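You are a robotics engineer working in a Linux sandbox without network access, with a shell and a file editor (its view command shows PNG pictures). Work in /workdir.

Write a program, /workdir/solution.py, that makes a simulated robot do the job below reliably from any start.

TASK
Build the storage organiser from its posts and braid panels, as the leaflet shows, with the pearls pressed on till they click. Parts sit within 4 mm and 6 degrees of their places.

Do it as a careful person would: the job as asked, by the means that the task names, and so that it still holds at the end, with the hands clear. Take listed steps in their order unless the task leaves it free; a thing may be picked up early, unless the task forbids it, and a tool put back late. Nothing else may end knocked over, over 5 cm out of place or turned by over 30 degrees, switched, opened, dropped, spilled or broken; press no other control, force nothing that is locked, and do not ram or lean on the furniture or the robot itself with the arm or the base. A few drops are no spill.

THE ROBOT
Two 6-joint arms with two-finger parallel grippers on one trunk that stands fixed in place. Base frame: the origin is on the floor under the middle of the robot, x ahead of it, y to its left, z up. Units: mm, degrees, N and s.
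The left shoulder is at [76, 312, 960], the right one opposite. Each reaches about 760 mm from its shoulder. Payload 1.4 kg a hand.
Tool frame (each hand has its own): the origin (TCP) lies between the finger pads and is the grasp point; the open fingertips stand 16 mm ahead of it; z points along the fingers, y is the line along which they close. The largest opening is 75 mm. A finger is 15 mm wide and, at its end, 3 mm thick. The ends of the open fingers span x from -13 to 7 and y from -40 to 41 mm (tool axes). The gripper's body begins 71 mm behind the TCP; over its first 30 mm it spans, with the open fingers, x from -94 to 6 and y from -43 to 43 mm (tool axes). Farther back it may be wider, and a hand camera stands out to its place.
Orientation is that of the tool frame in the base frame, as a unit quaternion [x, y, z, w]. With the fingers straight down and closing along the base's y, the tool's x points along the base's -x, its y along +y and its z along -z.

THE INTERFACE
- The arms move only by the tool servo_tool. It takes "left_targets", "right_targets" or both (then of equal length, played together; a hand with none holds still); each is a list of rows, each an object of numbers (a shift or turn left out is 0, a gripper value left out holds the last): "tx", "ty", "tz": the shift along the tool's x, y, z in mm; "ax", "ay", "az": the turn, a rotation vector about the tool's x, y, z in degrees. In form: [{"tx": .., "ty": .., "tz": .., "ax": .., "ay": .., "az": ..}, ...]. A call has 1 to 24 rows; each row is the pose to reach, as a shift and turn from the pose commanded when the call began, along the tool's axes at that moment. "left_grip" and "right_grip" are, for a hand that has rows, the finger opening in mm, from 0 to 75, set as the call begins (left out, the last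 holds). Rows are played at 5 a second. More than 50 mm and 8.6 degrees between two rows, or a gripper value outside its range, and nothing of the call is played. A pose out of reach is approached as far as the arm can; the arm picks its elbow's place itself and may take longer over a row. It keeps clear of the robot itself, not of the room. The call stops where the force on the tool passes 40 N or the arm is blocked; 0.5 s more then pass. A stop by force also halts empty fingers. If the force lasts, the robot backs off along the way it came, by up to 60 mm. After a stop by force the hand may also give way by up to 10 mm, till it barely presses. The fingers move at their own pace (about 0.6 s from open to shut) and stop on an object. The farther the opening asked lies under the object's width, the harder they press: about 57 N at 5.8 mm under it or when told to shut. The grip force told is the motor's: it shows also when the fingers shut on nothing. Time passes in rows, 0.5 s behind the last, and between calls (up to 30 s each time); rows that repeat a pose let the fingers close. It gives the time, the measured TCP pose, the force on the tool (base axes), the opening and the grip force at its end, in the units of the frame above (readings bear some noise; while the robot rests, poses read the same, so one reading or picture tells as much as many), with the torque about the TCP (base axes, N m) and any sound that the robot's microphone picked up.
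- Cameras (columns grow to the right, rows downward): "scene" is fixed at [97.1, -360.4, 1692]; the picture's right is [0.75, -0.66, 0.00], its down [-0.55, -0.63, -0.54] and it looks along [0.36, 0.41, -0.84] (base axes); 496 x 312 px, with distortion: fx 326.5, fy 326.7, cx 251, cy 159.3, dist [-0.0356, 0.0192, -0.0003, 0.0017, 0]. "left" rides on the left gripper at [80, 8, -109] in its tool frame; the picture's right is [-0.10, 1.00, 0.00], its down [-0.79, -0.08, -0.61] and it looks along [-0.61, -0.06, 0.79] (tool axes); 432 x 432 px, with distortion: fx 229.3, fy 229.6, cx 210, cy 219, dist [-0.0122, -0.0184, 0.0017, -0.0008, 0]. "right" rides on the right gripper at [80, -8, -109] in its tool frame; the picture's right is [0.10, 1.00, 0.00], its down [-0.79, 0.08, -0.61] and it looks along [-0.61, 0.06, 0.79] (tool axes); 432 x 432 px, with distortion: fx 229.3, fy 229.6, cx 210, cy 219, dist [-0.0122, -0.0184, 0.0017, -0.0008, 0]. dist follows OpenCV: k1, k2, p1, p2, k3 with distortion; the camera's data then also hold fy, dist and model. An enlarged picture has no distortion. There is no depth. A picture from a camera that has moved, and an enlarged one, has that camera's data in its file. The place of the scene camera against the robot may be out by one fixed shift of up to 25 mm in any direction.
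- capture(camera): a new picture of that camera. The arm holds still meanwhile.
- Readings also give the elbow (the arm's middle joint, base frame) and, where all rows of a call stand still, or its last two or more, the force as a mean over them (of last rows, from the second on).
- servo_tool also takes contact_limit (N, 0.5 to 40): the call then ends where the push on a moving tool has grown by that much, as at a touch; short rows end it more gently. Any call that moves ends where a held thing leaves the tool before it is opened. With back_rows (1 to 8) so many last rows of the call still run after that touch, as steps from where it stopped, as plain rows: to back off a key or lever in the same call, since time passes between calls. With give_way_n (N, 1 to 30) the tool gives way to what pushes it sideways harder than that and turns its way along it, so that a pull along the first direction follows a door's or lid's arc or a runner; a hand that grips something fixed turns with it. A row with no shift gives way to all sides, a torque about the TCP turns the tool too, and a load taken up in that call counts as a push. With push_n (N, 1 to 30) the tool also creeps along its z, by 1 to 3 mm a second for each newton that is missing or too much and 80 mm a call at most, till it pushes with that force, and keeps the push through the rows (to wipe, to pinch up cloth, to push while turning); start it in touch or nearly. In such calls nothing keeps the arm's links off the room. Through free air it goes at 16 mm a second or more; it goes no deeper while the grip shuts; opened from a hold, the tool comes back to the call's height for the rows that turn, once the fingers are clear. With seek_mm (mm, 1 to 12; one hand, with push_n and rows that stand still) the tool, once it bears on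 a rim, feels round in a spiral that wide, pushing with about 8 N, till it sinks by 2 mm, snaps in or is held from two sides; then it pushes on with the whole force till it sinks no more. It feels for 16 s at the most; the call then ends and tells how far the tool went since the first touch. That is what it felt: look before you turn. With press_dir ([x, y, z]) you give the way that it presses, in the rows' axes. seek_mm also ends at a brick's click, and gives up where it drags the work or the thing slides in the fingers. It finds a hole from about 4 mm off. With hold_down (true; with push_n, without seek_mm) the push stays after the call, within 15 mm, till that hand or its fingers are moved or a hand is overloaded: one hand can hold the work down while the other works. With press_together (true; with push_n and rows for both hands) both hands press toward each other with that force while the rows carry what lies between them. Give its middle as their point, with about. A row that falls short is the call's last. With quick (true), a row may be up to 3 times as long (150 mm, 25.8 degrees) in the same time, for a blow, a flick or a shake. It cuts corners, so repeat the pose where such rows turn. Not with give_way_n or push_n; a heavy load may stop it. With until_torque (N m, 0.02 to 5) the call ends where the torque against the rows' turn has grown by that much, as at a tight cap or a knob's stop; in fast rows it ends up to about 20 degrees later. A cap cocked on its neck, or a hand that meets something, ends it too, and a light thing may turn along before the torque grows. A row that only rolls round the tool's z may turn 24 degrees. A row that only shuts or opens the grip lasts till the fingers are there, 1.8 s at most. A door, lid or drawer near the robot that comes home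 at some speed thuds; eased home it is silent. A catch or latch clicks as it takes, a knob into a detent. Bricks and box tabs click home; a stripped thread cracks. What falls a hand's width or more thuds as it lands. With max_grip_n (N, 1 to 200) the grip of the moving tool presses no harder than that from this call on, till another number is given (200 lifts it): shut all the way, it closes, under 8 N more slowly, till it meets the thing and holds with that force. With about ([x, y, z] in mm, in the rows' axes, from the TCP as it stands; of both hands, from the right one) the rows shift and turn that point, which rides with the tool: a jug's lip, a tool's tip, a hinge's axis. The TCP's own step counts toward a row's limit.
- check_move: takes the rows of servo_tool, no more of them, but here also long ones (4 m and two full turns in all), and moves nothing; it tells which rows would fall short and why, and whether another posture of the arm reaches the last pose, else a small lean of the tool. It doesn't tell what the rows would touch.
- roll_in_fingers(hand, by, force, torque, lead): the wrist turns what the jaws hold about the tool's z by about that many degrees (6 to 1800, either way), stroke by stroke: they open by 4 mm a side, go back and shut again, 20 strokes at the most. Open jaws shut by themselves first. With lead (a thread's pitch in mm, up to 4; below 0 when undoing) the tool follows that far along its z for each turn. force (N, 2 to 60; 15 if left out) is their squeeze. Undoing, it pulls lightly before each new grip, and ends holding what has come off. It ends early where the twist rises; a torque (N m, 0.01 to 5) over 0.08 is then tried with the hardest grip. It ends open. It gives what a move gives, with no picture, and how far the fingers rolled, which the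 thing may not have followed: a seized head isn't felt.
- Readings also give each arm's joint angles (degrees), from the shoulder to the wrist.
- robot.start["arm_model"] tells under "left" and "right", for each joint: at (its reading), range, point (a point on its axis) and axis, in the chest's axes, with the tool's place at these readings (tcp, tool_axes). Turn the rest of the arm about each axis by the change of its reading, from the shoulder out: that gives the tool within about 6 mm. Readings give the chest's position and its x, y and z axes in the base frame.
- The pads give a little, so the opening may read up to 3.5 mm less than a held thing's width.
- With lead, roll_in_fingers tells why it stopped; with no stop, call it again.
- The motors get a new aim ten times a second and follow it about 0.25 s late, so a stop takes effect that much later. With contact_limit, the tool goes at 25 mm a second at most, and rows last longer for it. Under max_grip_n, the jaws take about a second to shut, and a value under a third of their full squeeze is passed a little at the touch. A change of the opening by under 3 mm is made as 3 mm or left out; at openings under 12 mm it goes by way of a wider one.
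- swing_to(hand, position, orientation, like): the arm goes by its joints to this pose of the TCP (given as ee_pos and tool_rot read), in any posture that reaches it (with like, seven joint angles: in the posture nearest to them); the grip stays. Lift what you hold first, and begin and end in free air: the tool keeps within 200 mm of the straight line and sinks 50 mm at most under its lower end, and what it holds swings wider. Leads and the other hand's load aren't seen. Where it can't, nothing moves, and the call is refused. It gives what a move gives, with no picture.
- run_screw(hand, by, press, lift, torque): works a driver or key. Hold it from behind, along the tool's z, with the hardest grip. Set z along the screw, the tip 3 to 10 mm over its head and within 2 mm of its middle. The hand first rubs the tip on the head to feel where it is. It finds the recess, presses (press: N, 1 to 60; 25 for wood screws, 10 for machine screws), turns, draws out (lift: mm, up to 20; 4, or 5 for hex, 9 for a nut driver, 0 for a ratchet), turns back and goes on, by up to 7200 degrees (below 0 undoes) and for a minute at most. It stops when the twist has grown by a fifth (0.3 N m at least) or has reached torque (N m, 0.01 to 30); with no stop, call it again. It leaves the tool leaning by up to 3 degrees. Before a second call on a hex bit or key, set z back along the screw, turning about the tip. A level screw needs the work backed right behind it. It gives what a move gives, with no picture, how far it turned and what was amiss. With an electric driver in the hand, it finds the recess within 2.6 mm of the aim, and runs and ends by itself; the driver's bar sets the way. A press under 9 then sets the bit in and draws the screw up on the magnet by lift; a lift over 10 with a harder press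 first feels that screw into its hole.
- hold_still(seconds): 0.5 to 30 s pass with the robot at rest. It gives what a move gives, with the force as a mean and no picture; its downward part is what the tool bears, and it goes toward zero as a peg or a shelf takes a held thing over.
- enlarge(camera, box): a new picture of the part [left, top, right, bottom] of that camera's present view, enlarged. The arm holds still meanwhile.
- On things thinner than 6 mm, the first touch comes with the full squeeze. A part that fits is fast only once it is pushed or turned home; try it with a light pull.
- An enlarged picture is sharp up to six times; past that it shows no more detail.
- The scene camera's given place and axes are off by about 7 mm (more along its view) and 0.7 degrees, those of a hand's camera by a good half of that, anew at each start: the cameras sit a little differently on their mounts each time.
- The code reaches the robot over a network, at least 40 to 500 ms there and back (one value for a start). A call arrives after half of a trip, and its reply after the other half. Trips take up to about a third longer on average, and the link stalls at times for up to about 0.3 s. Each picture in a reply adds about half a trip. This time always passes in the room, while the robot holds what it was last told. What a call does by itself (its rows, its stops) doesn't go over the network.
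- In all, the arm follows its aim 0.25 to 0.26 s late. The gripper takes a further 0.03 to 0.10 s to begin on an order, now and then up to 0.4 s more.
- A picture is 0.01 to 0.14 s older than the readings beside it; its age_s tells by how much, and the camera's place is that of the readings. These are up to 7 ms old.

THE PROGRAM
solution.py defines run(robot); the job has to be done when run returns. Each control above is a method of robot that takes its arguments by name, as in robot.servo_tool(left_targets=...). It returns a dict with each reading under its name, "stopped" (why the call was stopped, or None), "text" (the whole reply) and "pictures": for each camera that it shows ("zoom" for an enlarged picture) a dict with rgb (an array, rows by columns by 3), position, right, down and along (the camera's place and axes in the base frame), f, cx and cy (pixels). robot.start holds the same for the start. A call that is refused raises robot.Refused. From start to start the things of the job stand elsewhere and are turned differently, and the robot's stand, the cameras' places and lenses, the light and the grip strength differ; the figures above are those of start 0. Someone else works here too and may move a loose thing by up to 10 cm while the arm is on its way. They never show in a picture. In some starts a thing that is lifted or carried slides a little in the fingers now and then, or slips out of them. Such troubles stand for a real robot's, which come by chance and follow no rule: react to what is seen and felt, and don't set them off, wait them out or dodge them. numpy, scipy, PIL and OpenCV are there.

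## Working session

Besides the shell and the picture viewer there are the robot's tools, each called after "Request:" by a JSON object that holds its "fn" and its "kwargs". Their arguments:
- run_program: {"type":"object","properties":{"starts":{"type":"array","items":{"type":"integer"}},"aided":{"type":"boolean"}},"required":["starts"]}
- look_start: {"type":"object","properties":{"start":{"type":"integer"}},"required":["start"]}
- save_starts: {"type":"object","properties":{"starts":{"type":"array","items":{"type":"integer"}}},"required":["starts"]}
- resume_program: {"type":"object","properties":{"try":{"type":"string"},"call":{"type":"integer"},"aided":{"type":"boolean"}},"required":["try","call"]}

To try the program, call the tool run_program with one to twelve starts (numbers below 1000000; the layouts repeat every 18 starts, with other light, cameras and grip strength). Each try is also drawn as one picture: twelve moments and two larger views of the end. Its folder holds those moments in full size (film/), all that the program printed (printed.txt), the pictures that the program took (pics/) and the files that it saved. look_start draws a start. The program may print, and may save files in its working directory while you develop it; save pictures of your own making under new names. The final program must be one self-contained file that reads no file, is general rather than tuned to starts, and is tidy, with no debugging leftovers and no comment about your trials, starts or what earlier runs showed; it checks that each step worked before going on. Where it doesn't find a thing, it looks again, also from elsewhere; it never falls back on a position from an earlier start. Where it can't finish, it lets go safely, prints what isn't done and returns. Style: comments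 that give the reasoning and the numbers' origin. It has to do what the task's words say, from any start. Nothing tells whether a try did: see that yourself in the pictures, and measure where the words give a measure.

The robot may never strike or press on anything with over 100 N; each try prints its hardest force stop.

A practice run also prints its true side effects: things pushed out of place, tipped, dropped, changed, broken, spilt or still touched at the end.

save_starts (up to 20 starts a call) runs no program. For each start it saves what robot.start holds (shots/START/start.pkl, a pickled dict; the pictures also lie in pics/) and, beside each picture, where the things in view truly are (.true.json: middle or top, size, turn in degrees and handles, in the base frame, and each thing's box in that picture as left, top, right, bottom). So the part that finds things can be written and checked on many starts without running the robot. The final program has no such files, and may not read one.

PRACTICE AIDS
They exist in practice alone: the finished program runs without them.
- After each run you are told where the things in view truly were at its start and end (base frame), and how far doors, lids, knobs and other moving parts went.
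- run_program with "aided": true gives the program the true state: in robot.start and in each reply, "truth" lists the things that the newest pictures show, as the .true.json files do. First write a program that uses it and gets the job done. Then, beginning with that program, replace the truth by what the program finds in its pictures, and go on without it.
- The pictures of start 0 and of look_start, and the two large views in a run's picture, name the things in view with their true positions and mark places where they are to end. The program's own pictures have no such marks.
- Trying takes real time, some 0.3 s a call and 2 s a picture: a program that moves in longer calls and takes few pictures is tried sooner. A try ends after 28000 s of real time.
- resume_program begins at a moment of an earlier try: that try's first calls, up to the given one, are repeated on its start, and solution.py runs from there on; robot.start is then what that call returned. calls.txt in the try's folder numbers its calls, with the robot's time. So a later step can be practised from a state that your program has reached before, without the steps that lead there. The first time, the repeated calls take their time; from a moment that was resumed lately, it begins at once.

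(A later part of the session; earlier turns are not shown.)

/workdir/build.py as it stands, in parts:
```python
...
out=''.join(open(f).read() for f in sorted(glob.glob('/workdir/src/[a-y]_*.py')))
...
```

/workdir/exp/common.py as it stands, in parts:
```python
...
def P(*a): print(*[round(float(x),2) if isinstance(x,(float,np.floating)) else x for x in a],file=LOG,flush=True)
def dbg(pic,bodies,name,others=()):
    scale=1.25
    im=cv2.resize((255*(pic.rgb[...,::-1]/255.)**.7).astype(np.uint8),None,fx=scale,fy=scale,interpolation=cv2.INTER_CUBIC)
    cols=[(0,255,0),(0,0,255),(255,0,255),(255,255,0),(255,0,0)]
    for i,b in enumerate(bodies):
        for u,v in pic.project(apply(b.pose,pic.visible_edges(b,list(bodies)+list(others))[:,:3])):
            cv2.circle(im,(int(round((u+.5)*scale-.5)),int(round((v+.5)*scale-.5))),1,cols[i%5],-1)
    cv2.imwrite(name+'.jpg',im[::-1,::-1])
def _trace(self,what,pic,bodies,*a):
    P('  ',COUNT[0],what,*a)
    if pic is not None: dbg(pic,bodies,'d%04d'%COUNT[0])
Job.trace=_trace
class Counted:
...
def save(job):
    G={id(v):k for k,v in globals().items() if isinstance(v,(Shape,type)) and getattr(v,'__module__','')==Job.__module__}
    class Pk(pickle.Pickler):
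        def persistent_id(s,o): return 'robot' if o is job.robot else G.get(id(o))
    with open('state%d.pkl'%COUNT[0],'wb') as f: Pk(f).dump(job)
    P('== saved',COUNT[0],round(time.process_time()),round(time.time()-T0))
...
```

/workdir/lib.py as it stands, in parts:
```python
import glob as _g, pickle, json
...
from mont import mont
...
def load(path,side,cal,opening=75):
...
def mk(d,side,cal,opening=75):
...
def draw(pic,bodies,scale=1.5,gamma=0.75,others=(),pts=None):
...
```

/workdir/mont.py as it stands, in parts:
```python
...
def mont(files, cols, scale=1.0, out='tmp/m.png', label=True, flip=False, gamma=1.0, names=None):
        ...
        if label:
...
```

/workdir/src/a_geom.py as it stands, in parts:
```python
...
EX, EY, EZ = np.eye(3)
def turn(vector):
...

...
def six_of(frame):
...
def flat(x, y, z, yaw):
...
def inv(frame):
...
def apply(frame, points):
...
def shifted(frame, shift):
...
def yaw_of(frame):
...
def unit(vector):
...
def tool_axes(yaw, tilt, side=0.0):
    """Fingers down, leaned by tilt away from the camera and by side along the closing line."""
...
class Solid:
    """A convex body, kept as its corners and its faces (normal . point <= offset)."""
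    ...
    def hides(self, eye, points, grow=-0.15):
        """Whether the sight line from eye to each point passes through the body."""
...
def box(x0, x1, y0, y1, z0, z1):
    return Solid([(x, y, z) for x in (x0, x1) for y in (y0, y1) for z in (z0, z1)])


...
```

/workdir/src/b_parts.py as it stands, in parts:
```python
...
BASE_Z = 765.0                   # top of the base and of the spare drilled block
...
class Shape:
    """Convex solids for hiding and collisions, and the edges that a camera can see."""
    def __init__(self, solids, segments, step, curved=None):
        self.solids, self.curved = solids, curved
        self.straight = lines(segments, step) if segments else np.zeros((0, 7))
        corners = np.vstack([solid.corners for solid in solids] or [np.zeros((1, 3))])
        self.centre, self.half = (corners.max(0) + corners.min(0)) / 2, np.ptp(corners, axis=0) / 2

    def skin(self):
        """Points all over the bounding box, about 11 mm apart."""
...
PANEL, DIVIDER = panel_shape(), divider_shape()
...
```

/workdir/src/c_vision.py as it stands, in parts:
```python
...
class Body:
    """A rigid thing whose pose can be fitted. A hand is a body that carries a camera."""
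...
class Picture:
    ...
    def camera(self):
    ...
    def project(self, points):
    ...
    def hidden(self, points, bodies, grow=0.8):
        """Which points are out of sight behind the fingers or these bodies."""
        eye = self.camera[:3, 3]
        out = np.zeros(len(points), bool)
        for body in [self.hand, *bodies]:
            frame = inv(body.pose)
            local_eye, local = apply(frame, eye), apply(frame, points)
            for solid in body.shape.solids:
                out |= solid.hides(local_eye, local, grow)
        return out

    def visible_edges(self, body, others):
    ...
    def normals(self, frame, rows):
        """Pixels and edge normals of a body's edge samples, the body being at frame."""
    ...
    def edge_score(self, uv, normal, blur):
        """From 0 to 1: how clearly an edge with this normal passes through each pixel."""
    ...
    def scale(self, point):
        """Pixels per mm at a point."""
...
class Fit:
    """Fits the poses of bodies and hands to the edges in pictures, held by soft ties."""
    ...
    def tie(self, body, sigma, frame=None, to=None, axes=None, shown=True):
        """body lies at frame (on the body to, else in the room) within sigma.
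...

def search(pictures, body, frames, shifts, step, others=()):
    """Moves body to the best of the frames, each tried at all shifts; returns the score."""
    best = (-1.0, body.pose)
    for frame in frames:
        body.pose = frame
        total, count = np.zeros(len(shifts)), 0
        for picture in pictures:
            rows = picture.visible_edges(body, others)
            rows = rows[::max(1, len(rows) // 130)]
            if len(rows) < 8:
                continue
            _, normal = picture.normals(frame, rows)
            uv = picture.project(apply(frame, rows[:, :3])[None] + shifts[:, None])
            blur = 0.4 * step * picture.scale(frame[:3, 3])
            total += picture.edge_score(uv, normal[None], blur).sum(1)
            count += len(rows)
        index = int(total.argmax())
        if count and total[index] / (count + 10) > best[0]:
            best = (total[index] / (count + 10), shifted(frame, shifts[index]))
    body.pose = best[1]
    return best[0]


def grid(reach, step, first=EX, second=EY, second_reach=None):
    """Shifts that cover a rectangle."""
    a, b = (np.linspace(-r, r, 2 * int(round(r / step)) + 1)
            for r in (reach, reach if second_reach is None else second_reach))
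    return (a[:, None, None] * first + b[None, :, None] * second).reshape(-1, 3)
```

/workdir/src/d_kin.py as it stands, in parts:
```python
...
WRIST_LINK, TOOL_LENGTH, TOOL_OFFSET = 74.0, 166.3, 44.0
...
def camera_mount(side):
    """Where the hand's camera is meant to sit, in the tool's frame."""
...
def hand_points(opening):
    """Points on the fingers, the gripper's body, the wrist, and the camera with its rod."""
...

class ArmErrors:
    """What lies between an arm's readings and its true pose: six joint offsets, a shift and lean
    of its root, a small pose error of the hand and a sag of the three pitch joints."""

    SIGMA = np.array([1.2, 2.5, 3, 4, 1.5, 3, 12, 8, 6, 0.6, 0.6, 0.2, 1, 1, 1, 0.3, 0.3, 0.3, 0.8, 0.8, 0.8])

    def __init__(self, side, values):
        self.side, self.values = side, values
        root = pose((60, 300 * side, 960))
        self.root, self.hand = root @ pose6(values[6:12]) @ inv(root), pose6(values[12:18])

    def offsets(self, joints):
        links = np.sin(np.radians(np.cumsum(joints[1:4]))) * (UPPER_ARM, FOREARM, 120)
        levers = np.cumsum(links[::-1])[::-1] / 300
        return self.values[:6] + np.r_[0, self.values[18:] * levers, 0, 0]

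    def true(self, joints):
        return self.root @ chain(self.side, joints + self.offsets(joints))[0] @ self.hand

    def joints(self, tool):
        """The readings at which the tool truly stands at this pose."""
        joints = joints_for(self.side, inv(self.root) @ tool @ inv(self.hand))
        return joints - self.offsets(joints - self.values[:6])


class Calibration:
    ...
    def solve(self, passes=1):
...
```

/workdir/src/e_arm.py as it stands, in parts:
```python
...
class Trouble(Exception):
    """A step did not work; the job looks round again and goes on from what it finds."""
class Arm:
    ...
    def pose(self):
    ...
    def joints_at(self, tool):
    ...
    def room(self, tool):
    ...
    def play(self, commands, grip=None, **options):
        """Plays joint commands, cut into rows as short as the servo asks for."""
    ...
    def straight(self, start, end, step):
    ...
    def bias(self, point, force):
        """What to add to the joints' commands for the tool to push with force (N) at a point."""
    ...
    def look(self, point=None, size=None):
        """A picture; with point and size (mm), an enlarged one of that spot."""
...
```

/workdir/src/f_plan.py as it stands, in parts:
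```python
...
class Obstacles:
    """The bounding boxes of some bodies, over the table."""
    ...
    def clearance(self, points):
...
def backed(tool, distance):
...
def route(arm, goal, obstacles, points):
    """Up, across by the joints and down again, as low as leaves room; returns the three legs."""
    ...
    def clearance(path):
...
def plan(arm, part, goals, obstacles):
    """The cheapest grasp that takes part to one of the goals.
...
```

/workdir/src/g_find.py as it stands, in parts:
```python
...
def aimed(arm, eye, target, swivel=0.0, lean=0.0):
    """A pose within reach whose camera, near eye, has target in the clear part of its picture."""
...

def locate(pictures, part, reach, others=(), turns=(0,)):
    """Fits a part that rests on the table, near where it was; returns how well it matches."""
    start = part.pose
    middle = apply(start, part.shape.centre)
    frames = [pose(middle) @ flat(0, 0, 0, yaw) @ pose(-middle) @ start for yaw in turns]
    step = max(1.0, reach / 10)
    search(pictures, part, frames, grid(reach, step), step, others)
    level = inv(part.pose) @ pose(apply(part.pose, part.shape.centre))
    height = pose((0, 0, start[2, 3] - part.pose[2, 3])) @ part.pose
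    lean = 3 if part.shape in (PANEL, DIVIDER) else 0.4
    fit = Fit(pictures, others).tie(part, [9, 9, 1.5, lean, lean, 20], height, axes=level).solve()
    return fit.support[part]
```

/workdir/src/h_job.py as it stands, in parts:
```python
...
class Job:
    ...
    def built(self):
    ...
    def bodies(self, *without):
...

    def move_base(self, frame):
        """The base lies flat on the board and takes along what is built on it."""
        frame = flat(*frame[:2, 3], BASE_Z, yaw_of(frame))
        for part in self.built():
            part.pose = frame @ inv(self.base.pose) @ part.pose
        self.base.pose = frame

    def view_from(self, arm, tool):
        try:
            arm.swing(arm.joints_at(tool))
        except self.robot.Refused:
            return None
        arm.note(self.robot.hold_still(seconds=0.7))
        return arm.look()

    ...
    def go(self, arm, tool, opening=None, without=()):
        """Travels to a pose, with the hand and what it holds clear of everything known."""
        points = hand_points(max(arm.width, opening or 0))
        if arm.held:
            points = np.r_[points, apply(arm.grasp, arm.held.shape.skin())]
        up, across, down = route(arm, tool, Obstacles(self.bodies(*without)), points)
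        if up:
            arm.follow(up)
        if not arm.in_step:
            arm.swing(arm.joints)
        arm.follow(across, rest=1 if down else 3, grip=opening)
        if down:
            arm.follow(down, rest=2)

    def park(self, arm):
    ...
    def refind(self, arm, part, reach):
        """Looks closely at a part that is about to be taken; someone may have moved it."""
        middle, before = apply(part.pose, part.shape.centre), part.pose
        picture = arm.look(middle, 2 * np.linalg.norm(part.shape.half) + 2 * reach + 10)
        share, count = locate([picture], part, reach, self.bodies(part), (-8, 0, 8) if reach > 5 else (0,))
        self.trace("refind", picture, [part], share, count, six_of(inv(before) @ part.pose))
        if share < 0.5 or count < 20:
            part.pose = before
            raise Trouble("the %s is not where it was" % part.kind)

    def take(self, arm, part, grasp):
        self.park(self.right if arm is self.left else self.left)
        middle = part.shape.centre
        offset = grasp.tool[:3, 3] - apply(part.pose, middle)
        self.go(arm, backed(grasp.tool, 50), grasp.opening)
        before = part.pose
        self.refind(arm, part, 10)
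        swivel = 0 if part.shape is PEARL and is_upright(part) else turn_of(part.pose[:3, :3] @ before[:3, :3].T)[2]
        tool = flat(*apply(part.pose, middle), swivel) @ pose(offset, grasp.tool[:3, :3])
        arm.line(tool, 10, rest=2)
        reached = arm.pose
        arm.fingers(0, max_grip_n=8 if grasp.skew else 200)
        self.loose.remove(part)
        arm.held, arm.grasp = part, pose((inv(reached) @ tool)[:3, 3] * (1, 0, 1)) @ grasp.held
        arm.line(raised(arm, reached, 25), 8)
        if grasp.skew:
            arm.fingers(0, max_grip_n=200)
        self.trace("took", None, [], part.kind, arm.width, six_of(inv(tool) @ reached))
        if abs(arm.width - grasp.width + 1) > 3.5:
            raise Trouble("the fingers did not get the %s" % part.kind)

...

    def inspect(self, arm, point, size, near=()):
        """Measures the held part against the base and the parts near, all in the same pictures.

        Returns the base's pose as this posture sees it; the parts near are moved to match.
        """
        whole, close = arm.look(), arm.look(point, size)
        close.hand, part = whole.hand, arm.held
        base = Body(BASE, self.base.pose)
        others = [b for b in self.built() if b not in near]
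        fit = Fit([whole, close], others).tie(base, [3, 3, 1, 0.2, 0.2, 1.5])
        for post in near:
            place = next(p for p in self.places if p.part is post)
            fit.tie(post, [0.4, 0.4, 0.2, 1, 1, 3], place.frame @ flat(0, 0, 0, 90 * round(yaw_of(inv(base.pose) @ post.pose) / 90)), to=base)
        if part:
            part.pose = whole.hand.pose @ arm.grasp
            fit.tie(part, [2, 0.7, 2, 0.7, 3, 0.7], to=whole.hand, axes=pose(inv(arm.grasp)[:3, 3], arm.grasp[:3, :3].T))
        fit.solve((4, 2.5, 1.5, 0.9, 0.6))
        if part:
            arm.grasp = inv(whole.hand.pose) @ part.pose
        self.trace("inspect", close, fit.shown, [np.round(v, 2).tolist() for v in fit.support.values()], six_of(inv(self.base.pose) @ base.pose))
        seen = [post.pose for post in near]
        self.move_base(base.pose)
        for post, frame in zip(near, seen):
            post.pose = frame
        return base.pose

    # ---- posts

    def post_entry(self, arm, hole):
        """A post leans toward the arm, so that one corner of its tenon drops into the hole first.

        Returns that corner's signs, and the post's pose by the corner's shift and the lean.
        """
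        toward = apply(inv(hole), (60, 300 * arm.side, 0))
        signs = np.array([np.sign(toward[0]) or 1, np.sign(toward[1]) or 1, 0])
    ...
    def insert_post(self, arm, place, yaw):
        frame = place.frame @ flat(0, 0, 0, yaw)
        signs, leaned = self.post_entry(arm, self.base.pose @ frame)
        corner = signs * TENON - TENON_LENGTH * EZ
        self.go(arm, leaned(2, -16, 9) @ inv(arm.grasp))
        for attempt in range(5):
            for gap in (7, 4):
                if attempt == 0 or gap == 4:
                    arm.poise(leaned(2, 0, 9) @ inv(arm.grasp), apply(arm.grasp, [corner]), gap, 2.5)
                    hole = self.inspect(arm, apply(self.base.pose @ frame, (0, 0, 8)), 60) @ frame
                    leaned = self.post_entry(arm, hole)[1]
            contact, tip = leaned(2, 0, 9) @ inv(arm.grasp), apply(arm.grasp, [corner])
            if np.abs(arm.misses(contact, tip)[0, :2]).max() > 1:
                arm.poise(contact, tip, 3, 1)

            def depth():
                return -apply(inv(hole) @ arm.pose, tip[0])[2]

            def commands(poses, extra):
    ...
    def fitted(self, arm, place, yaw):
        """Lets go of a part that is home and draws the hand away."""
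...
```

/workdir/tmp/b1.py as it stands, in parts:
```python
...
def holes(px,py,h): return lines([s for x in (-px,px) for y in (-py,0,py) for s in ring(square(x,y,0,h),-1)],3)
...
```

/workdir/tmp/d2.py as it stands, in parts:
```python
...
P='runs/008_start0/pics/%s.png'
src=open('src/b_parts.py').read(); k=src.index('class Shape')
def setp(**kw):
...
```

View /workdir/tmp/m.png

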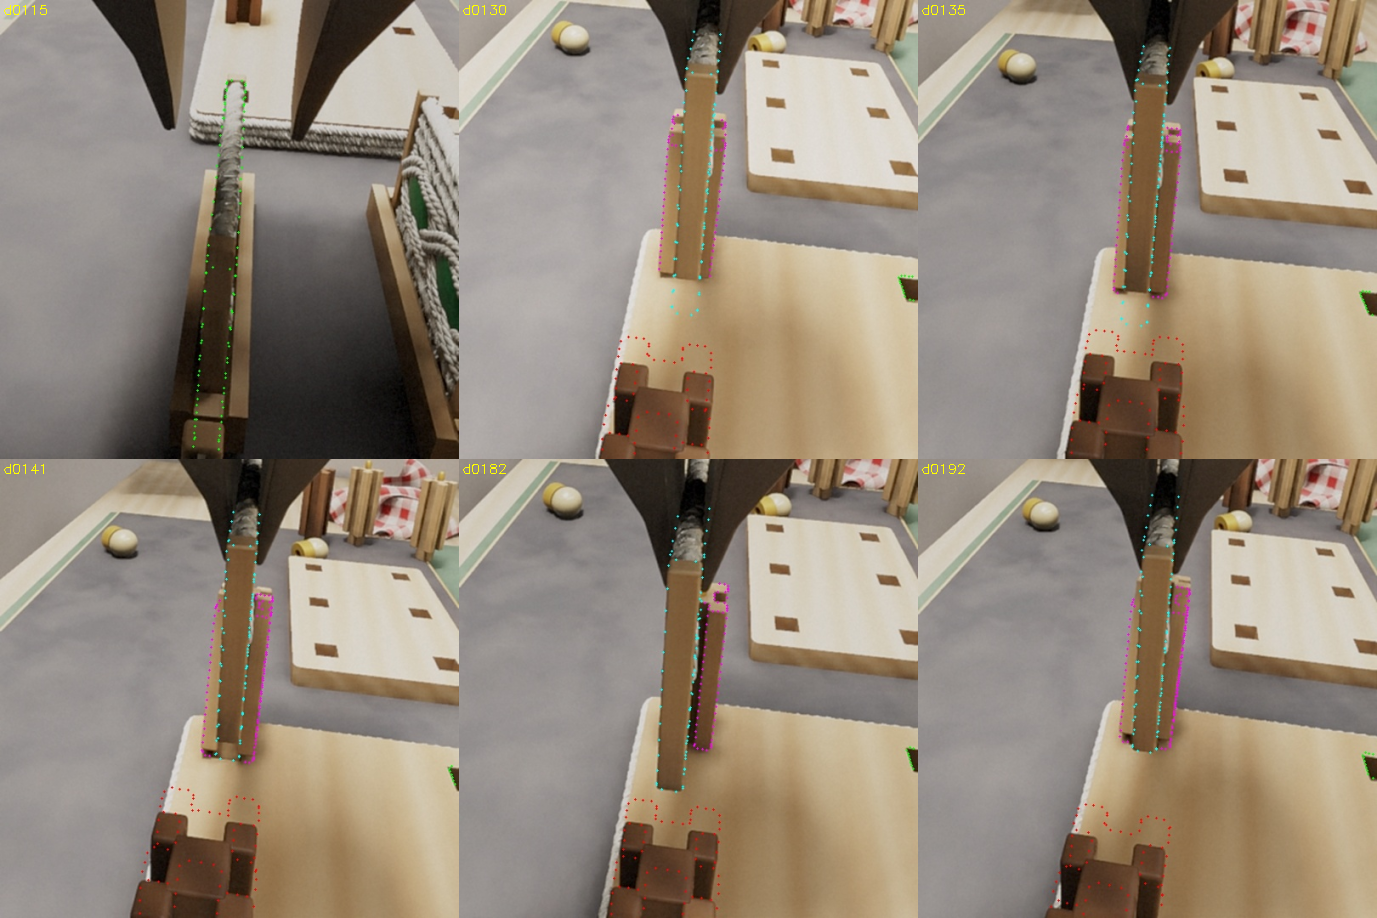

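```bash
cd /workdir; ls runs/015_start0/pics | tr '\n' ' '; echo; tail -5 runs/015_start0/printed.txt; cat runs/014_start0/log.txt | cut -c1-250; tail -12 runs/014_start0/printed.txt | cut -c1-600
```

```text
141_zoom.json 141_zoom.png 157_right.json 157_right.png 158_zoom.json 158_zoom.png 163_right.json 163_right.png 164_zoom.json 164_zoom.png 169_right.json 169_right.png 170_zoom.json 170_zoom.png 180_right.json 180_right.png 181_zoom.json 181_zoom.png 192_right.json 192_right.png 193_zoom.json 193_zoom.png 196_right.json 196_right.png 197_zoom.json 197_zoom.png 209_right.json 209_right.png 210_zoom.json 210_zoom.png 215_right.json 215_right.png 216_zoom.json 216_zoom.png 226_right.json 226_right.png 227_zoom.json 227_zoom.png 233_right.json 233_right.png 234_zoom.json 234_zoom.png 239_right.json 239_right.png 240_zoom.json 240_zoom.png 244_right.json 244_right.png 245_zoom.json 245_zoom.png 251_right.json 251_right.png 252_zoom.json 252_zoom.png 255_right.json 255_right.png 256_zoom.json 256_zoom.png 263_right.json 263_right.png 264_zoom.json 264_zoom.png 267_right.json 267_right.png 268_zoom.json 268_zoom.png 275_right.json 275_right.png 276_zoom.json 276_zoom.png 279_right.json 279_right.png 280_zoom.json 280_zoom.png 288_right.json 288_right.png 289_zoom.json 289_zoom.png 292_right.json 292_right.png 293_zoom.json 293_zoom.png 297_right.json 297_right.png 298_zoom.json 298_zoom.png 301_right.json 301_right.png 302_zoom.json 302_zoom.png 309_right.json 309_right.png 310_zoom.json 310_zoom.png 312_right.json 312_right.png 313_zoom.json 313_zoom.png 
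[501.1   1.5 765. ] [array([535.8, 251.2, 765. ])] 41 [10.1 15.4  9.6  2.   2.5  1.6]
== saved 68 11 97
light post 0.67 0 44.0 [ 15.7   0.   43.2 177.3   0.  -31.3]
   71 refind 0.96 248 [ 1.7 -0.   2.9 -0.3  0.4 -0.3]
   74 took light post 21.2 [ 0.6 -2.   0.6  0.2  0.2 -0.1]
   79 inspect [[0.99, 129.0], [0.85, 270.0]] [-0.1  1.9  1.7  0.1  0.1  0. ]
   82 inspect [[1.0, 114.0], [0.86, 281.0]] [ 0.1 -0.2  1.9  0.1  0.   0. ]
   86 post [[-0.5 -0.2  0. ]] 2.75 6.02 12.42 [-0.4  0.4  3.1]
== saved 89 12 144
dark post 0.67 0 44.0 [  15.7    0.    43.2   -0.  -160.     0. ]
   93 refind 0.96 210 [-1.4  1.1  2.2  0.2 -0.  -0.2]
   96 took dark post 21.2 [ 1.2  0.1 -0.6  0.   0.1  0. ]
   101 inspect [[0.99, 131.0], [0.86, 258.0]] [0.2 0.5 1.3 0.1 0.1 0. ]
   104 inspect [[0.99, 113.0], [0.84, 257.0]] [ 0.1 -0.   1.4  0.1  0.   0.1]
   107 post [[-0.7  0.3  0. ]] 2.86 5.73 11.84 [0.9 0.6 2.5]
== saved 107 13 204
== saved 110 13 211
```

```bash
cd /workdir; cat > tmp/p1.py <<'E'
from lib import *
class R: pass
def restore(path):
    class Up(pickle.Unpickler):
        def persistent_load(s,k): return None if k=='robot' else globals()[k]
    return Up(open('/workdir/runs/'+path,'rb')).load()
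job=restore('015_start0/state121.pkl'); cal=job.calibration
print(job.base.pose[:3,3],yaw_of(job.base.pose),[p.pose[:3,3] for p in job.built()])
ims=[]
for n in ('157_right','163_right'):
    p=load('runs/015_start0/pics/%s.png'%n,-1,cal,5.5)
    print('cam',p.camera[:3,3],p.hand.pose[:3,3])
    ims.append(draw(p,[job.base]+job.built()+job.fixtures[:1],1.6))
mont(ims,2)
E
PYTHONPATH=. python3 tmp/p1.py
```

```text
Traceback (most recent call last):
  File "/workdir/tmp/p1.py", line 1, in <module>
    from lib import *
  File "/workdir/lib.py", line 2, in <module>
    for _f in sorted(_g.glob('/workdir/src/[a-y]_*.py')): exec(compile(open(_f).read(),_f,'exec'))
                                                          ~~~~^^^^^^^^^^^^^^^^^^^^^^^^^^^^^^^^^^^^
  File "/workdir/src/a_geom.py", line 4, in <module>
    import cv2
ModuleNotFoundError: No module named 'cv2'
```

View /workdir/tmp/m.png

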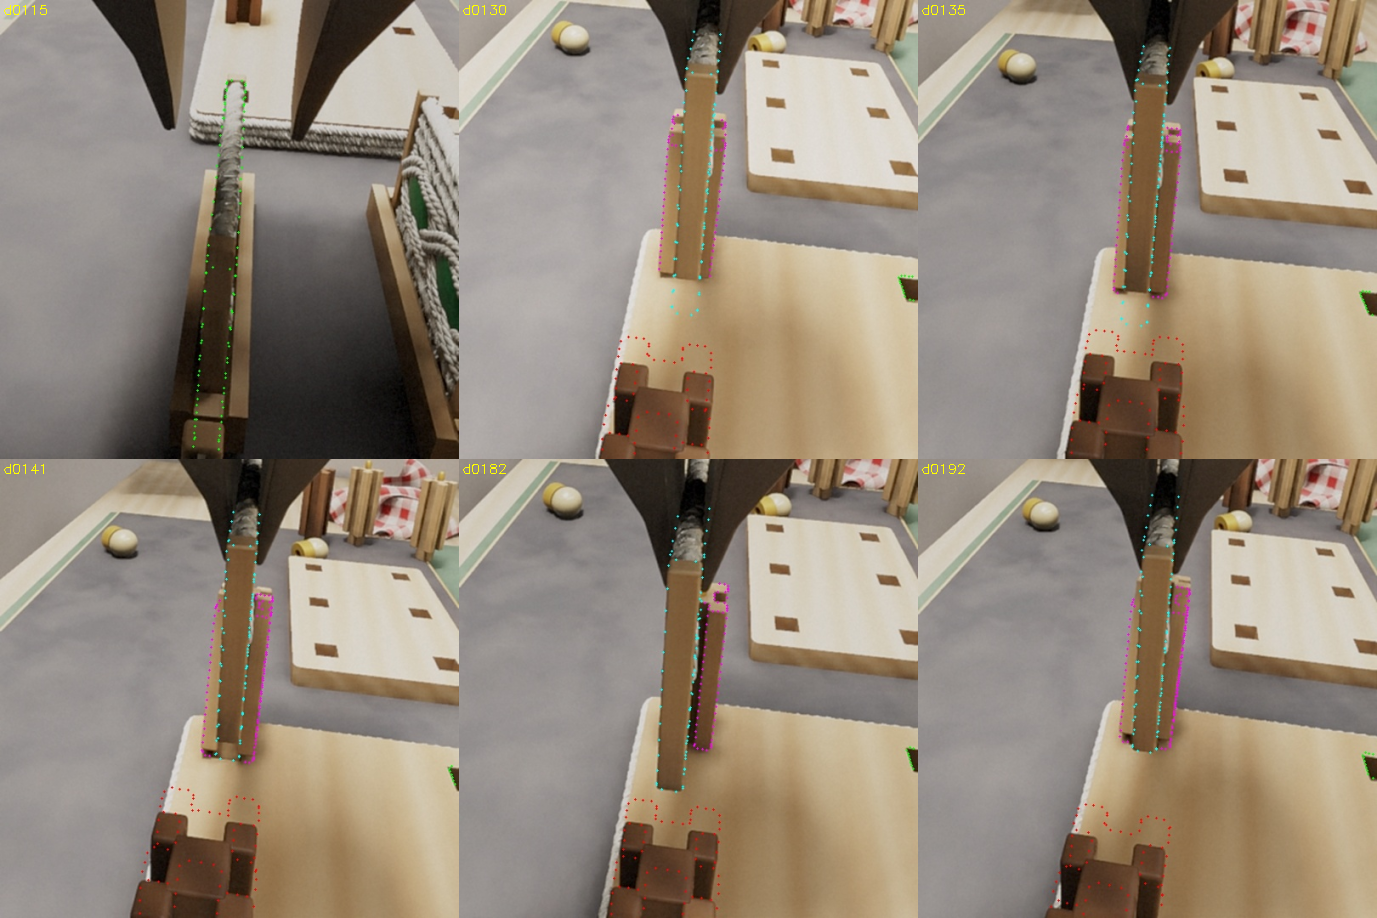

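```bash
cd /workdir; echo $PYTHONPATH; cat >> lib.py <<'E'
def restore(path):
    class Up(pickle.Unpickler):
        def persistent_load(s,k): return None if k=='robot' else globals()[k]
    return Up(open('/workdir/runs/'+path,'rb')).load()
E
cat > tmp/p1.py <<'E'
import sys; sys.path.insert(0,'/workdir')
from lib import *
job=restore('015_start0/state121.pkl'); cal=job.calibration
print(job.base.pose[:3,3],yaw_of(job.base.pose),[p.pose[:3,3] for p in job.built()])
ims=[]
for n in ('157_right','163_right'):
    p=load('runs/015_start0/pics/%s.png'%n,-1,cal,5.5)
    print('cam',p.camera[:3,3],p.hand.pose[:3,3])
    ims.append(draw(p,[job.base]+job.built()+job.fixtures[:1],1.6))
mont(ims,2)
E
python3 tmp/p1.py
```

```text
[501.44   3.77 765.  ] 0.04617273602632107 [array([451.44,   3.73, 765.  ]), array([451.36, 103.73, 765.  ])]
cam [455.04 -63.91 947.3 ] [453.05  59.28 888.87]
cam [451.23 -72.12 935.41] [450.37  54.81 885.61]
```

View /workdir/tmp/m.png

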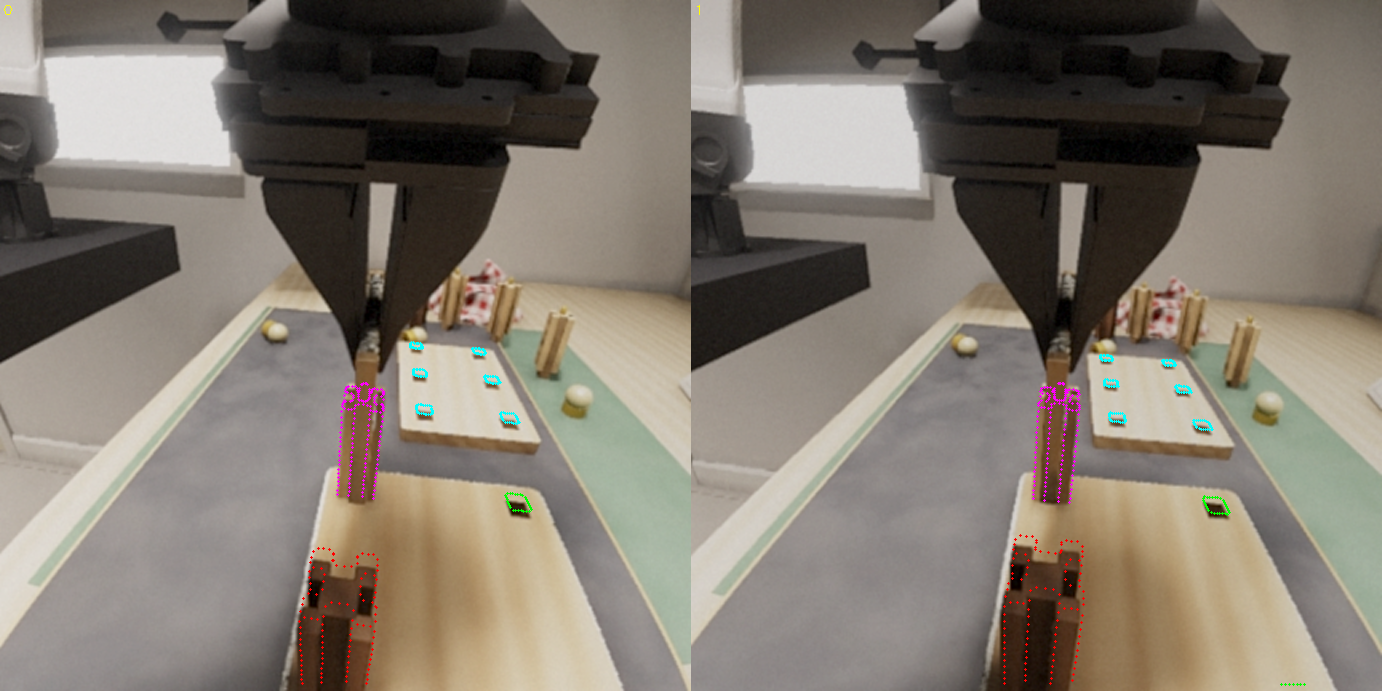

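```bash
cd /workdir; python3 - <<'E'
import re
s=open('src/c_vision.py').read()
a=s.index('def search(pictures'); b=s.index('def grid(')
s=s[:a]+'''def best_shift(pictures, bodies, shifts, step, others=()):
    """The shift at which some bodies, moved together, match the pictures best, and its score."""
    total, count = np.zeros(len(shifts)), 10
    for picture, body in itertools.product(pictures, bodies):
        rows = picture.visible_edges(body, others)
        rows = rows[::max(1, len(rows) // 130)]
        if len(rows) >= 8:
            _, normal = picture.normals(body.pose, rows)
            points = apply(body.pose, rows[:, :3])
            blur = 0.4 * step * picture.scale(points.mean(0))
            total += picture.edge_score(picture.project(points + shifts[:, None]), normal[None], blur).sum(1)
            count += len(rows)
    # Among equals, the smallest shift wins.
    index = np.argmax(total - 0.01 * np.linalg.norm(shifts, axis=1))
    return shifts[index], total[index] / count


def search(pictures, body, frames, shifts, step, others=()):
    """Moves body to the best of the frames, each tried at all shifts; returns the score."""
    best = (-1.0, body.pose)
    for body.pose in frames:
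        shift, score = best_shift(pictures, [body], shifts, step, others)
        if score > best[0]:
            best = (score, shifted(body.pose, shift))
    body.pose = best[1]
    return best[0]


'''+s[b:]
s=s.replace('''        for body in [self.hand, *bodies]:
            frame = inv(body.pose)
            local_eye, local = apply(frame, eye), apply(frame, points)
            for solid in body.shape.solids:
                out |= solid.hides(local_eye, local, grow)
        return out''','''        for body in [self.hand, *bodies]:
            frame = inv(body.pose)
            local_eye, local = apply(frame, eye), apply(frame, points)
            near = body.shape.bounds.hides(local_eye, local, grow) & ~out
            if near.any():
                out[near] = np.any([solid.hides(local_eye, local[near], grow) for solid in body.shape.solids], 0)
        return out''')
open('src/c_vision.py','w').write(s)
s=open('src/a_geom.py').read()
s=s.replace('''    return Solid([(x, y, z) for x in (x0, x1) for y in (y0, y1) for z in (z0, z1)])''','''    faces = np.c_[np.r_[-np.eye(3), np.eye(3)], [min(x0, x1), min(y0, y1), min(z0, z1),
                                                 -max(x0, x1), -max(y0, y1), -max(z0, z1)]]
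    return Solid(list(itertools.product((x0, x1), (y0, y1), (z0, z1))), faces)''')
open('src/a_geom.py','w').write(s)
s=open('src/b_parts.py').read()
s=s.replace('''np.ptp(corners, axis=0) / 2
''','''np.ptp(corners, axis=0) / 2
        self.bounds = box(*np.c_[corners.min(0), corners.max(0)].ravel())
''')
open('src/b_parts.py','w').write(s)
s=open('src/d_kin.py').read()
s=s.replace('''class ArmErrors:''','''# The fingers, the body with the wrist, and the camera, as things for the other hand to keep clear of.
HAND_BOXES = [Shape([solid], [], 0) for solid in (box(-60, 8, -50, 50, -64, 16), box(-94, 8, -62, 62, -260, -64),
                                                  box(8, 100, -20, 20, -130, -100))]


class ArmErrors:''')
open('src/d_kin.py','w').write(s)

s=open('src/g_find.py').read()
s=s.replace('''def locate(''','''def viewpoint(arm, target, across, obstacles):
    """Where a free hand's camera best watches target, looking along the level direction across."""
    mount, points, options = camera_mount(arm.side), hand_points(arm.width), []
    for azimuth, elevation, distance, aside in itertools.product(
            range(-150, 151, 15), (20, 30, 40, 50), (200, 250, 300, 360), (-25, 0, 25)):
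        sight = turn((0, 0, azimuth)) @ turn((0, elevation, 0)) @ EX
        rot = tool_axes(azimuth + aside, 70 - elevation)
        tool = pose(target - distance * sight - rot @ mount[:3, 3], rot)
        cost = distance / 300 + elevation / 60 + abs(aside) / 200 + 0.7 / (abs(sight @ across) + 0.05)
        # It stays on its own side, and in front of its shoulder.
        if (tool[1, 3] - target[1]) * arm.side > 0 and backed(tool, TOOL_LENGTH)[0, 3] > 170:
            options.append((cost, tool))
    for cost, tool in sorted(options, key=lambda option: option[0]):
        if arm.room(tool) > 6 and obstacles.clearance(apply(tool, points)) > 35:
            return tool
    raise Trouble("there is no place to watch from")


def locate(''')
s=s.replace('''    search(pictures, part, frames, grid(reach, step), step, others)
''','''    flat_part = part.shape in (PANEL, DIVIDER)
    search(pictures, part, frames, grid(reach, step, *start[:3, :2].T, 0) if flat_part else grid(reach, step), step, others)
''')
s=s.replace('''    lean = 3 if part.shape in (PANEL, DIVIDER) else 0.4
    fit = Fit(pictures, others).tie(part, [9, 9, 1.5, lean, lean, 20], height, axes=level).solve()
''','''    if flat_part:
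        fit = Fit(pictures, others).tie(part, [9, 0.5, 0.3, 0.2, 3, 20], height).solve()
    else:
        fit = Fit(pictures, others).tie(part, [9, 9, 1.5, 0.4, 0.4, 20], height, axes=level).solve()
''')
open('src/g_find.py','w').write(s)

s=open('src/h_job.py').read()
a=s.index('    def move_base('); b=s.index('    def view_from(')
s=s[:a]+'''    def move_base(self, frame):
        """The base takes along what is built on it."""
        for part in self.built():
            part.pose = frame @ inv(self.base.pose) @ part.pose
        self.base.pose = frame

    def other(self, arm):
        return self.right if arm is self.left else self.left

    def obstacles(self, arm, *without):
        return Obstacles(self.bodies(*without) + [Body(shape, self.other(arm).pose) for shape in HAND_BOXES])

'''+s[b:]
s=s.replace("route(arm, tool, Obstacles(self.bodies(*without)), points)","route(arm, tool, self.obstacles(arm, *without), points)")
s=s.replace("        self.park(self.right if arm is self.left else self.left)\n","")
a=s.index('    def inspect('); b=s.index('    # ---- posts')
s=s[:a]+'''    def inspect(self, arm, point, size, reach, watched=False):
        """Measures the held part against the base and its posts, all in the same pictures.

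        The base is then put where this posture sees it. If watched, the other hand looks too.
        """
        pictures = [a.look(point, size) for a in (arm, self.other(arm))[:1 + watched]]
        hands, part = [picture.hand for picture in pictures], arm.held
        posts = [place for place in self.steps[0] if place.part]
        landmarks = [self.base] + [place.part for place in posts]
        others = self.built() + hands
        if part:
            part.pose = hands[0].pose @ arm.grasp
            others.append(part)
        before = self.base.pose
        self.move_base(shifted(before, best_shift(pictures[:1], landmarks, grid(reach, 1), 1, others)[0]))
        fit = Fit(pictures, others)
        fit.tie(self.base, [4, 4, 2, 0.25, 0.25, 1], flat(*before[:2, 3], BASE_Z, yaw_of(before)))
        for place in posts:
            quarters = round(yaw_of(inv(self.base.pose) @ place.part.pose) / 90)
            fit.tie(place.part, [0.4, 0.4, 0.2, 1, 1, 3], place.frame @ flat(0, 0, 0, 90 * quarters), to=self.base)
        if part:
            fit.tie(part, [2.5, 0.7, 2.5, 0.7, 2, 0.7], to=hands[0], axes=inv(arm.grasp))
        if watched:
            fit.tie(hands[1], [3, 3, 2, 0.3, 0.3, 0.3], shown=False)
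            hands[1].pose = shifted(hands[1].pose, -best_shift(pictures[1:], landmarks, grid(9, 1), 1, others)[0])
            if part:
                search(pictures[1:], part, [part.pose], grid(reach + 2, 1, *hands[0].pose[:3, [0, 2]].T), 1, others)
        fit.solve((3, 2, 1.3, 0.8, 0.6))
        if part:
            arm.grasp = inv(hands[0].pose) @ part.pose
        seen, self.base.pose = self.base.pose, before
        for built in self.built():
            if built not in landmarks:
                built.pose = seen @ inv(before) @ built.pose
        self.base.pose = seen
        self.trace("inspect", pictures, fit.shown, [np.round(v, 2).tolist() for v in fit.support.values()], six_of(inv(before) @ seen))
        return fit.support

    def drag(self, arm, goal):
        """Slides the base to goal by the held post, which stands in one of its holes."""
        start, grip = self.base.pose, inv(self.base.pose) @ arm.pose
        shift = goal[:3, 3] - start[:3, 3]
        # The base slides at about 5 N, which the soft joints must be led by.
        lead = arm.bias(apply(arm.pose, arm.grasp[:3, 3]), 3 * unit(shift) - 1.5 * EZ)
        path = arm.straight(arm.pose, goal @ grip, 5)
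        for first in range(0, len(path), 4):
            leg = path[first:first + 4]
            arm.play([joints + lead for joints in leg] + [leg[-1] + lead])
            lead = np.clip(lead + 0.5 * (leg[-1] - arm.joints), -12, 12)
            self.trace("drag", None, [], six_of(inv(start @ grip) @ arm.pose), lead, arm.force)
        arm.play([arm.joints + share * (arm.command - arm.joints) for share in (0.6, 0.3, 0, 0)])
        moved = arm.pose @ inv(grip)
        self.move_base(flat(*moved[:2, 3], BASE_Z, yaw_of(moved)))

'''+s[b:]
s=s.replace("""                    hole = self.inspect(arm, apply(self.base.pose @ frame, (0, 0, 8)), 60) @ frame
""","""                    self.inspect(arm, apply(self.base.pose @ frame, (0, 0, 8)), *((220, 7) if gap > 4 else (70, 2)))
                    hole = self.base.pose @ frame
""")
s=s.replace('self.trace("refind", picture,','self.trace("refind", [picture],')
open('src/h_job.py','w').write(s)
s=open('exp/common.py').read()
s=s.replace("    if pic is not None: dbg(pic,bodies,'d%04d'%COUNT[0])","    for i,p in enumerate(pic or []): dbg(p,bodies,'d%04d%s'%(COUNT[0],'abcdefghij'[i]),[q.hand for q in pic])")
s=s.replace("return Up(open('/workdir/runs/'+path,'rb')).load()","job=Up(open('/workdir/runs/'+path,'rb')).load()\n    for f in job.fixtures: f.shape.bounds=box(*np.c_[f.shape.centre-f.shape.half,f.shape.centre+f.shape.half].ravel())\n    return job")
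open('exp/common.py','w').write(s)
E
cat > exp/j3.py <<'E'
def run(robot):
    job=restore(Counted(robot),'014_start0/state107.pkl'); A=job.left
    place=job.places[4]; yaw=90*round(yaw_of(inv(job.base.pose)@A.pose@A.grasp)/90)
    job.drag(A,flat(410,-20,BASE_Z,0)); P('base',six_of(job.base.pose))
    job.fitted(A,place,yaw)
    job.go(A,aimed(A,job.base.pose[:3,3]+(-130,150,270),job.base.pose[:3,3]),75)
    job.inspect(A,job.base.pose[:3,3],300,20); P('base',six_of(job.base.pose))
    job.inspect(A,job.base.pose[:3,3],300,3); P('base',six_of(job.base.pose)); save(job)
    A=job.right
    place=job.steps[1][2]; part=job.loose[2]
    def goals(g):
        for k in (0,180):
            G=job.base.pose@place.frame@flat(0,0,0,k); T=G@inv(g.held); yield k,[T,shifted(T,(0,0,40)),shifted(T,(0,0,75))],0
    g=plan(A,part,goals,Obstacles(job.bodies(part))); P(g.cost,g.skew,g.opening,g.goal,six_of(g.held))
    G=job.base.pose@place.frame; T=G@flat(0,0,0,g.goal)@inv(g.held)
    W=viewpoint(job.left,apply(G,(0,0,66)),G[:3,0],Obstacles(job.bodies()+[Body(s,shifted(T,(0,0,h))) for s in HAND_BOXES for h in (0,60,120)]))
    P('watch',six_of(W),job.left.joints_at(W)); job.go(job.left,W)
    job.take(A,part,g)
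    job.go(A,shifted(T,(0,0,66+20)))
    for k in range(2): job.inspect(A,apply(job.base.pose@place.frame,(0,0,75)),150,7 if k==0 else 2,True); P(six_of(A.grasp),six_of(inv(job.base.pose@place.frame)@A.held.pose))
    save(job)
E
python3 build.py exp/common.py exp/j3.py
```

```text
1482 lines
```

Request:
{"fn": "resume_program", "kwargs": {"try": "014_start0", "call": 107}}

```text
start 0: the program ran to its end; ended at 194 s after 25 calls; force stops 0; side effects: og panel is still touched; picture: runs/016_start0/film.png
truly, at the start (base frame, mm): organiser base middle [500.0, 0.0, 757.0], turned -90.0 degrees; corner post middle [550.0, 411.0, 792.0], turned 36.0 degrees; corner post middle [649.0, 318.0, 783.0], turned -102.0 degrees; dark post middle [426.0, 285.0, 788.0], turned -13.0 degrees; dark post middle [504.0, 392.0, 788.0], turned -25.0 degrees; corner post middle [331.0, 265.0, 792.0], turned 146.0 degrees; corner post middle [611.0, 387.0, 792.0], turned 40.0 degrees; braid panel middle [580.0, -210.0, 780.0], turned -90.0 degrees; braid panel middle [515.0, -335.0, 780.0], turned -90.0 degrees; braid panel middle [450.0, -210.0, 780.0], turned -90.0 degrees; braid panel middle [385.0, -335.0, 780.0], turned -90.0 degrees; braid panel middle [450.0, -335.0, 780.0], turned -90.0 degrees; braid panel middle [515.0, -210.0, 780.0], turned -90.0 degrees; handle divider middle [580.0, -335.0, 803.0], turned -90.0 degrees; pearl finial middle [441.0, 429.0, 761.0], turned 15.0 degrees; pearl finial middle [501.0, 348.0, 761.0], turned 123.0 degrees
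truly, at the end (base frame, mm): organiser base middle [414.0, -19.0, 757.0], turned -90.0 degrees; corner post middle [550.0, 411.0, 792.0], turned 36.0 degrees; corner post middle [649.0, 318.0, 783.0], turned -102.0 degrees; dark post middle [364.0, -19.0, 792.0], turned 0.0 degrees; dark post middle [504.0, 392.0, 788.0], turned -25.0 degrees; corner post middle [363.0, 80.0, 796.0], turned 90.0 degrees; corner post middle [611.0, 387.0, 792.0], turned 41.0 degrees; braid panel middle [580.0, -210.0, 780.0], turned -90.0 degrees; braid panel middle [515.0, -335.0, 780.0], turned -90.0 degrees; braid panel middle [364.0, 31.0, 881.0], turned -89.0 degrees; braid panel middle [385.0, -335.0, 780.0], turned -90.0 degrees; braid panel middle [450.0, -335.0, 780.0], turned -90.0 degrees; braid panel middle [515.0, -210.0, 780.0], turned -90.0 degrees; handle divider middle [580.0, -335.0, 803.0], turned -90.0 degrees; pearl finial middle [441.0, 429.0, 761.0], turned 15.0 degrees; pearl finial middle [501.0, 348.0, 761.0], turned 123.0 degrees
```

```bash
cd /workdir; cat runs/016_start0/log.txt | cut -c1-250;  python3 -c "
from mont import mont; import glob
mont(sorted(glob.glob('runs/016_start0/d*.jpg'))[1:],3,0.85)"
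```

```text
   108 drag [15.2 -4.1 -5.4 -0.1 -0.4  0.4] [ 0.3  0.1  0.3  3.3 -3.1  0.6] [ 7.6 -1.   2.7]
   109 drag [ 36.2  -8.7 -12.4  -0.2   0.2   0.6] [ 0.3  0.1  0.3  3.2 -3.1  0.9] [ 6.1 -1.6  3.3]
   110 drag [ 55.9 -14.3 -19.1  -0.1   0.1   0.1] [ 0.3  0.2  0.1  3.2 -3.1  0.9] [ 6.1 -2.4  4.1]
   111 drag [ 72.8 -19.7 -25.   -0.3   0.4   0. ] [ 0.4  0.2  0.2  2.8 -3.1  0.9] [ 6.1 -0.8  2.8]
   112 drag [ 84.8 -23.  -28.7  -0.6  -0.1  -0.2] [ 0.5  0.1  0.4  2.6 -3.3  0.8] [ 6.5 -0.1  4.3]
base [414.6 -16.5 765.    0.    0.    0.5]
   118 inspect [[0.99, 111.0], [0.93, 215.0], [0.93, 239.0]] [ 1.2 -0.3  1.6 -0.1 -0.  -0.2]
base [415.8 -16.8 766.6  -0.1  -0.    0.4]
   119 inspect [[0.99, 111.0], [0.92, 211.0], [0.93, 240.0]] [ 0.1 -0.  -0.1 -0.  -0.  -0. ]
base [415.9 -16.8 766.5  -0.1  -0.1   0.4]
== saved 119 2 182
0.67 0 28.0 0 [  16.4    0.    45.1  116.4 -116.4  -20.5]
watch [290.8 178.7 925.8  22.6 128.4 -10.6] [ 33.2 -35.4 153.1  13.6 100.9   9.4]
   122 refind 0.81 113 [-1.1 -0.7 -0.1  0.1  0.3  0.1]
   125 took red panel 5.5 [-0.2  1.   0.4  0.  -0.1  0.2]
   130 inspect [[0.98, 46.0], [0.9, 309.0], [0.92, 279.0], [0.86, 188.0]] [-1.3 -0.4 -0.9  0.2 -0.  -0.1]
[  17.7   -0.5   43.4  117.5 -116.4  -19.9] [ 1.4 -1.3 86.5  0.6 -0.  -0.5]
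   132 inspect [[1.0, 47.0], [0.94, 327.0], [0.93, 266.0], [0.86, 188.0]] [-0.1  0.2 -0.1 -0.  -0.  -0.1]
[  17.5   -0.2   43.9  117.6 -115.9  -19.6] [ 1.2 -1.3 86.2  0.5  0.4 -0.6]
== saved 132 5 215
```

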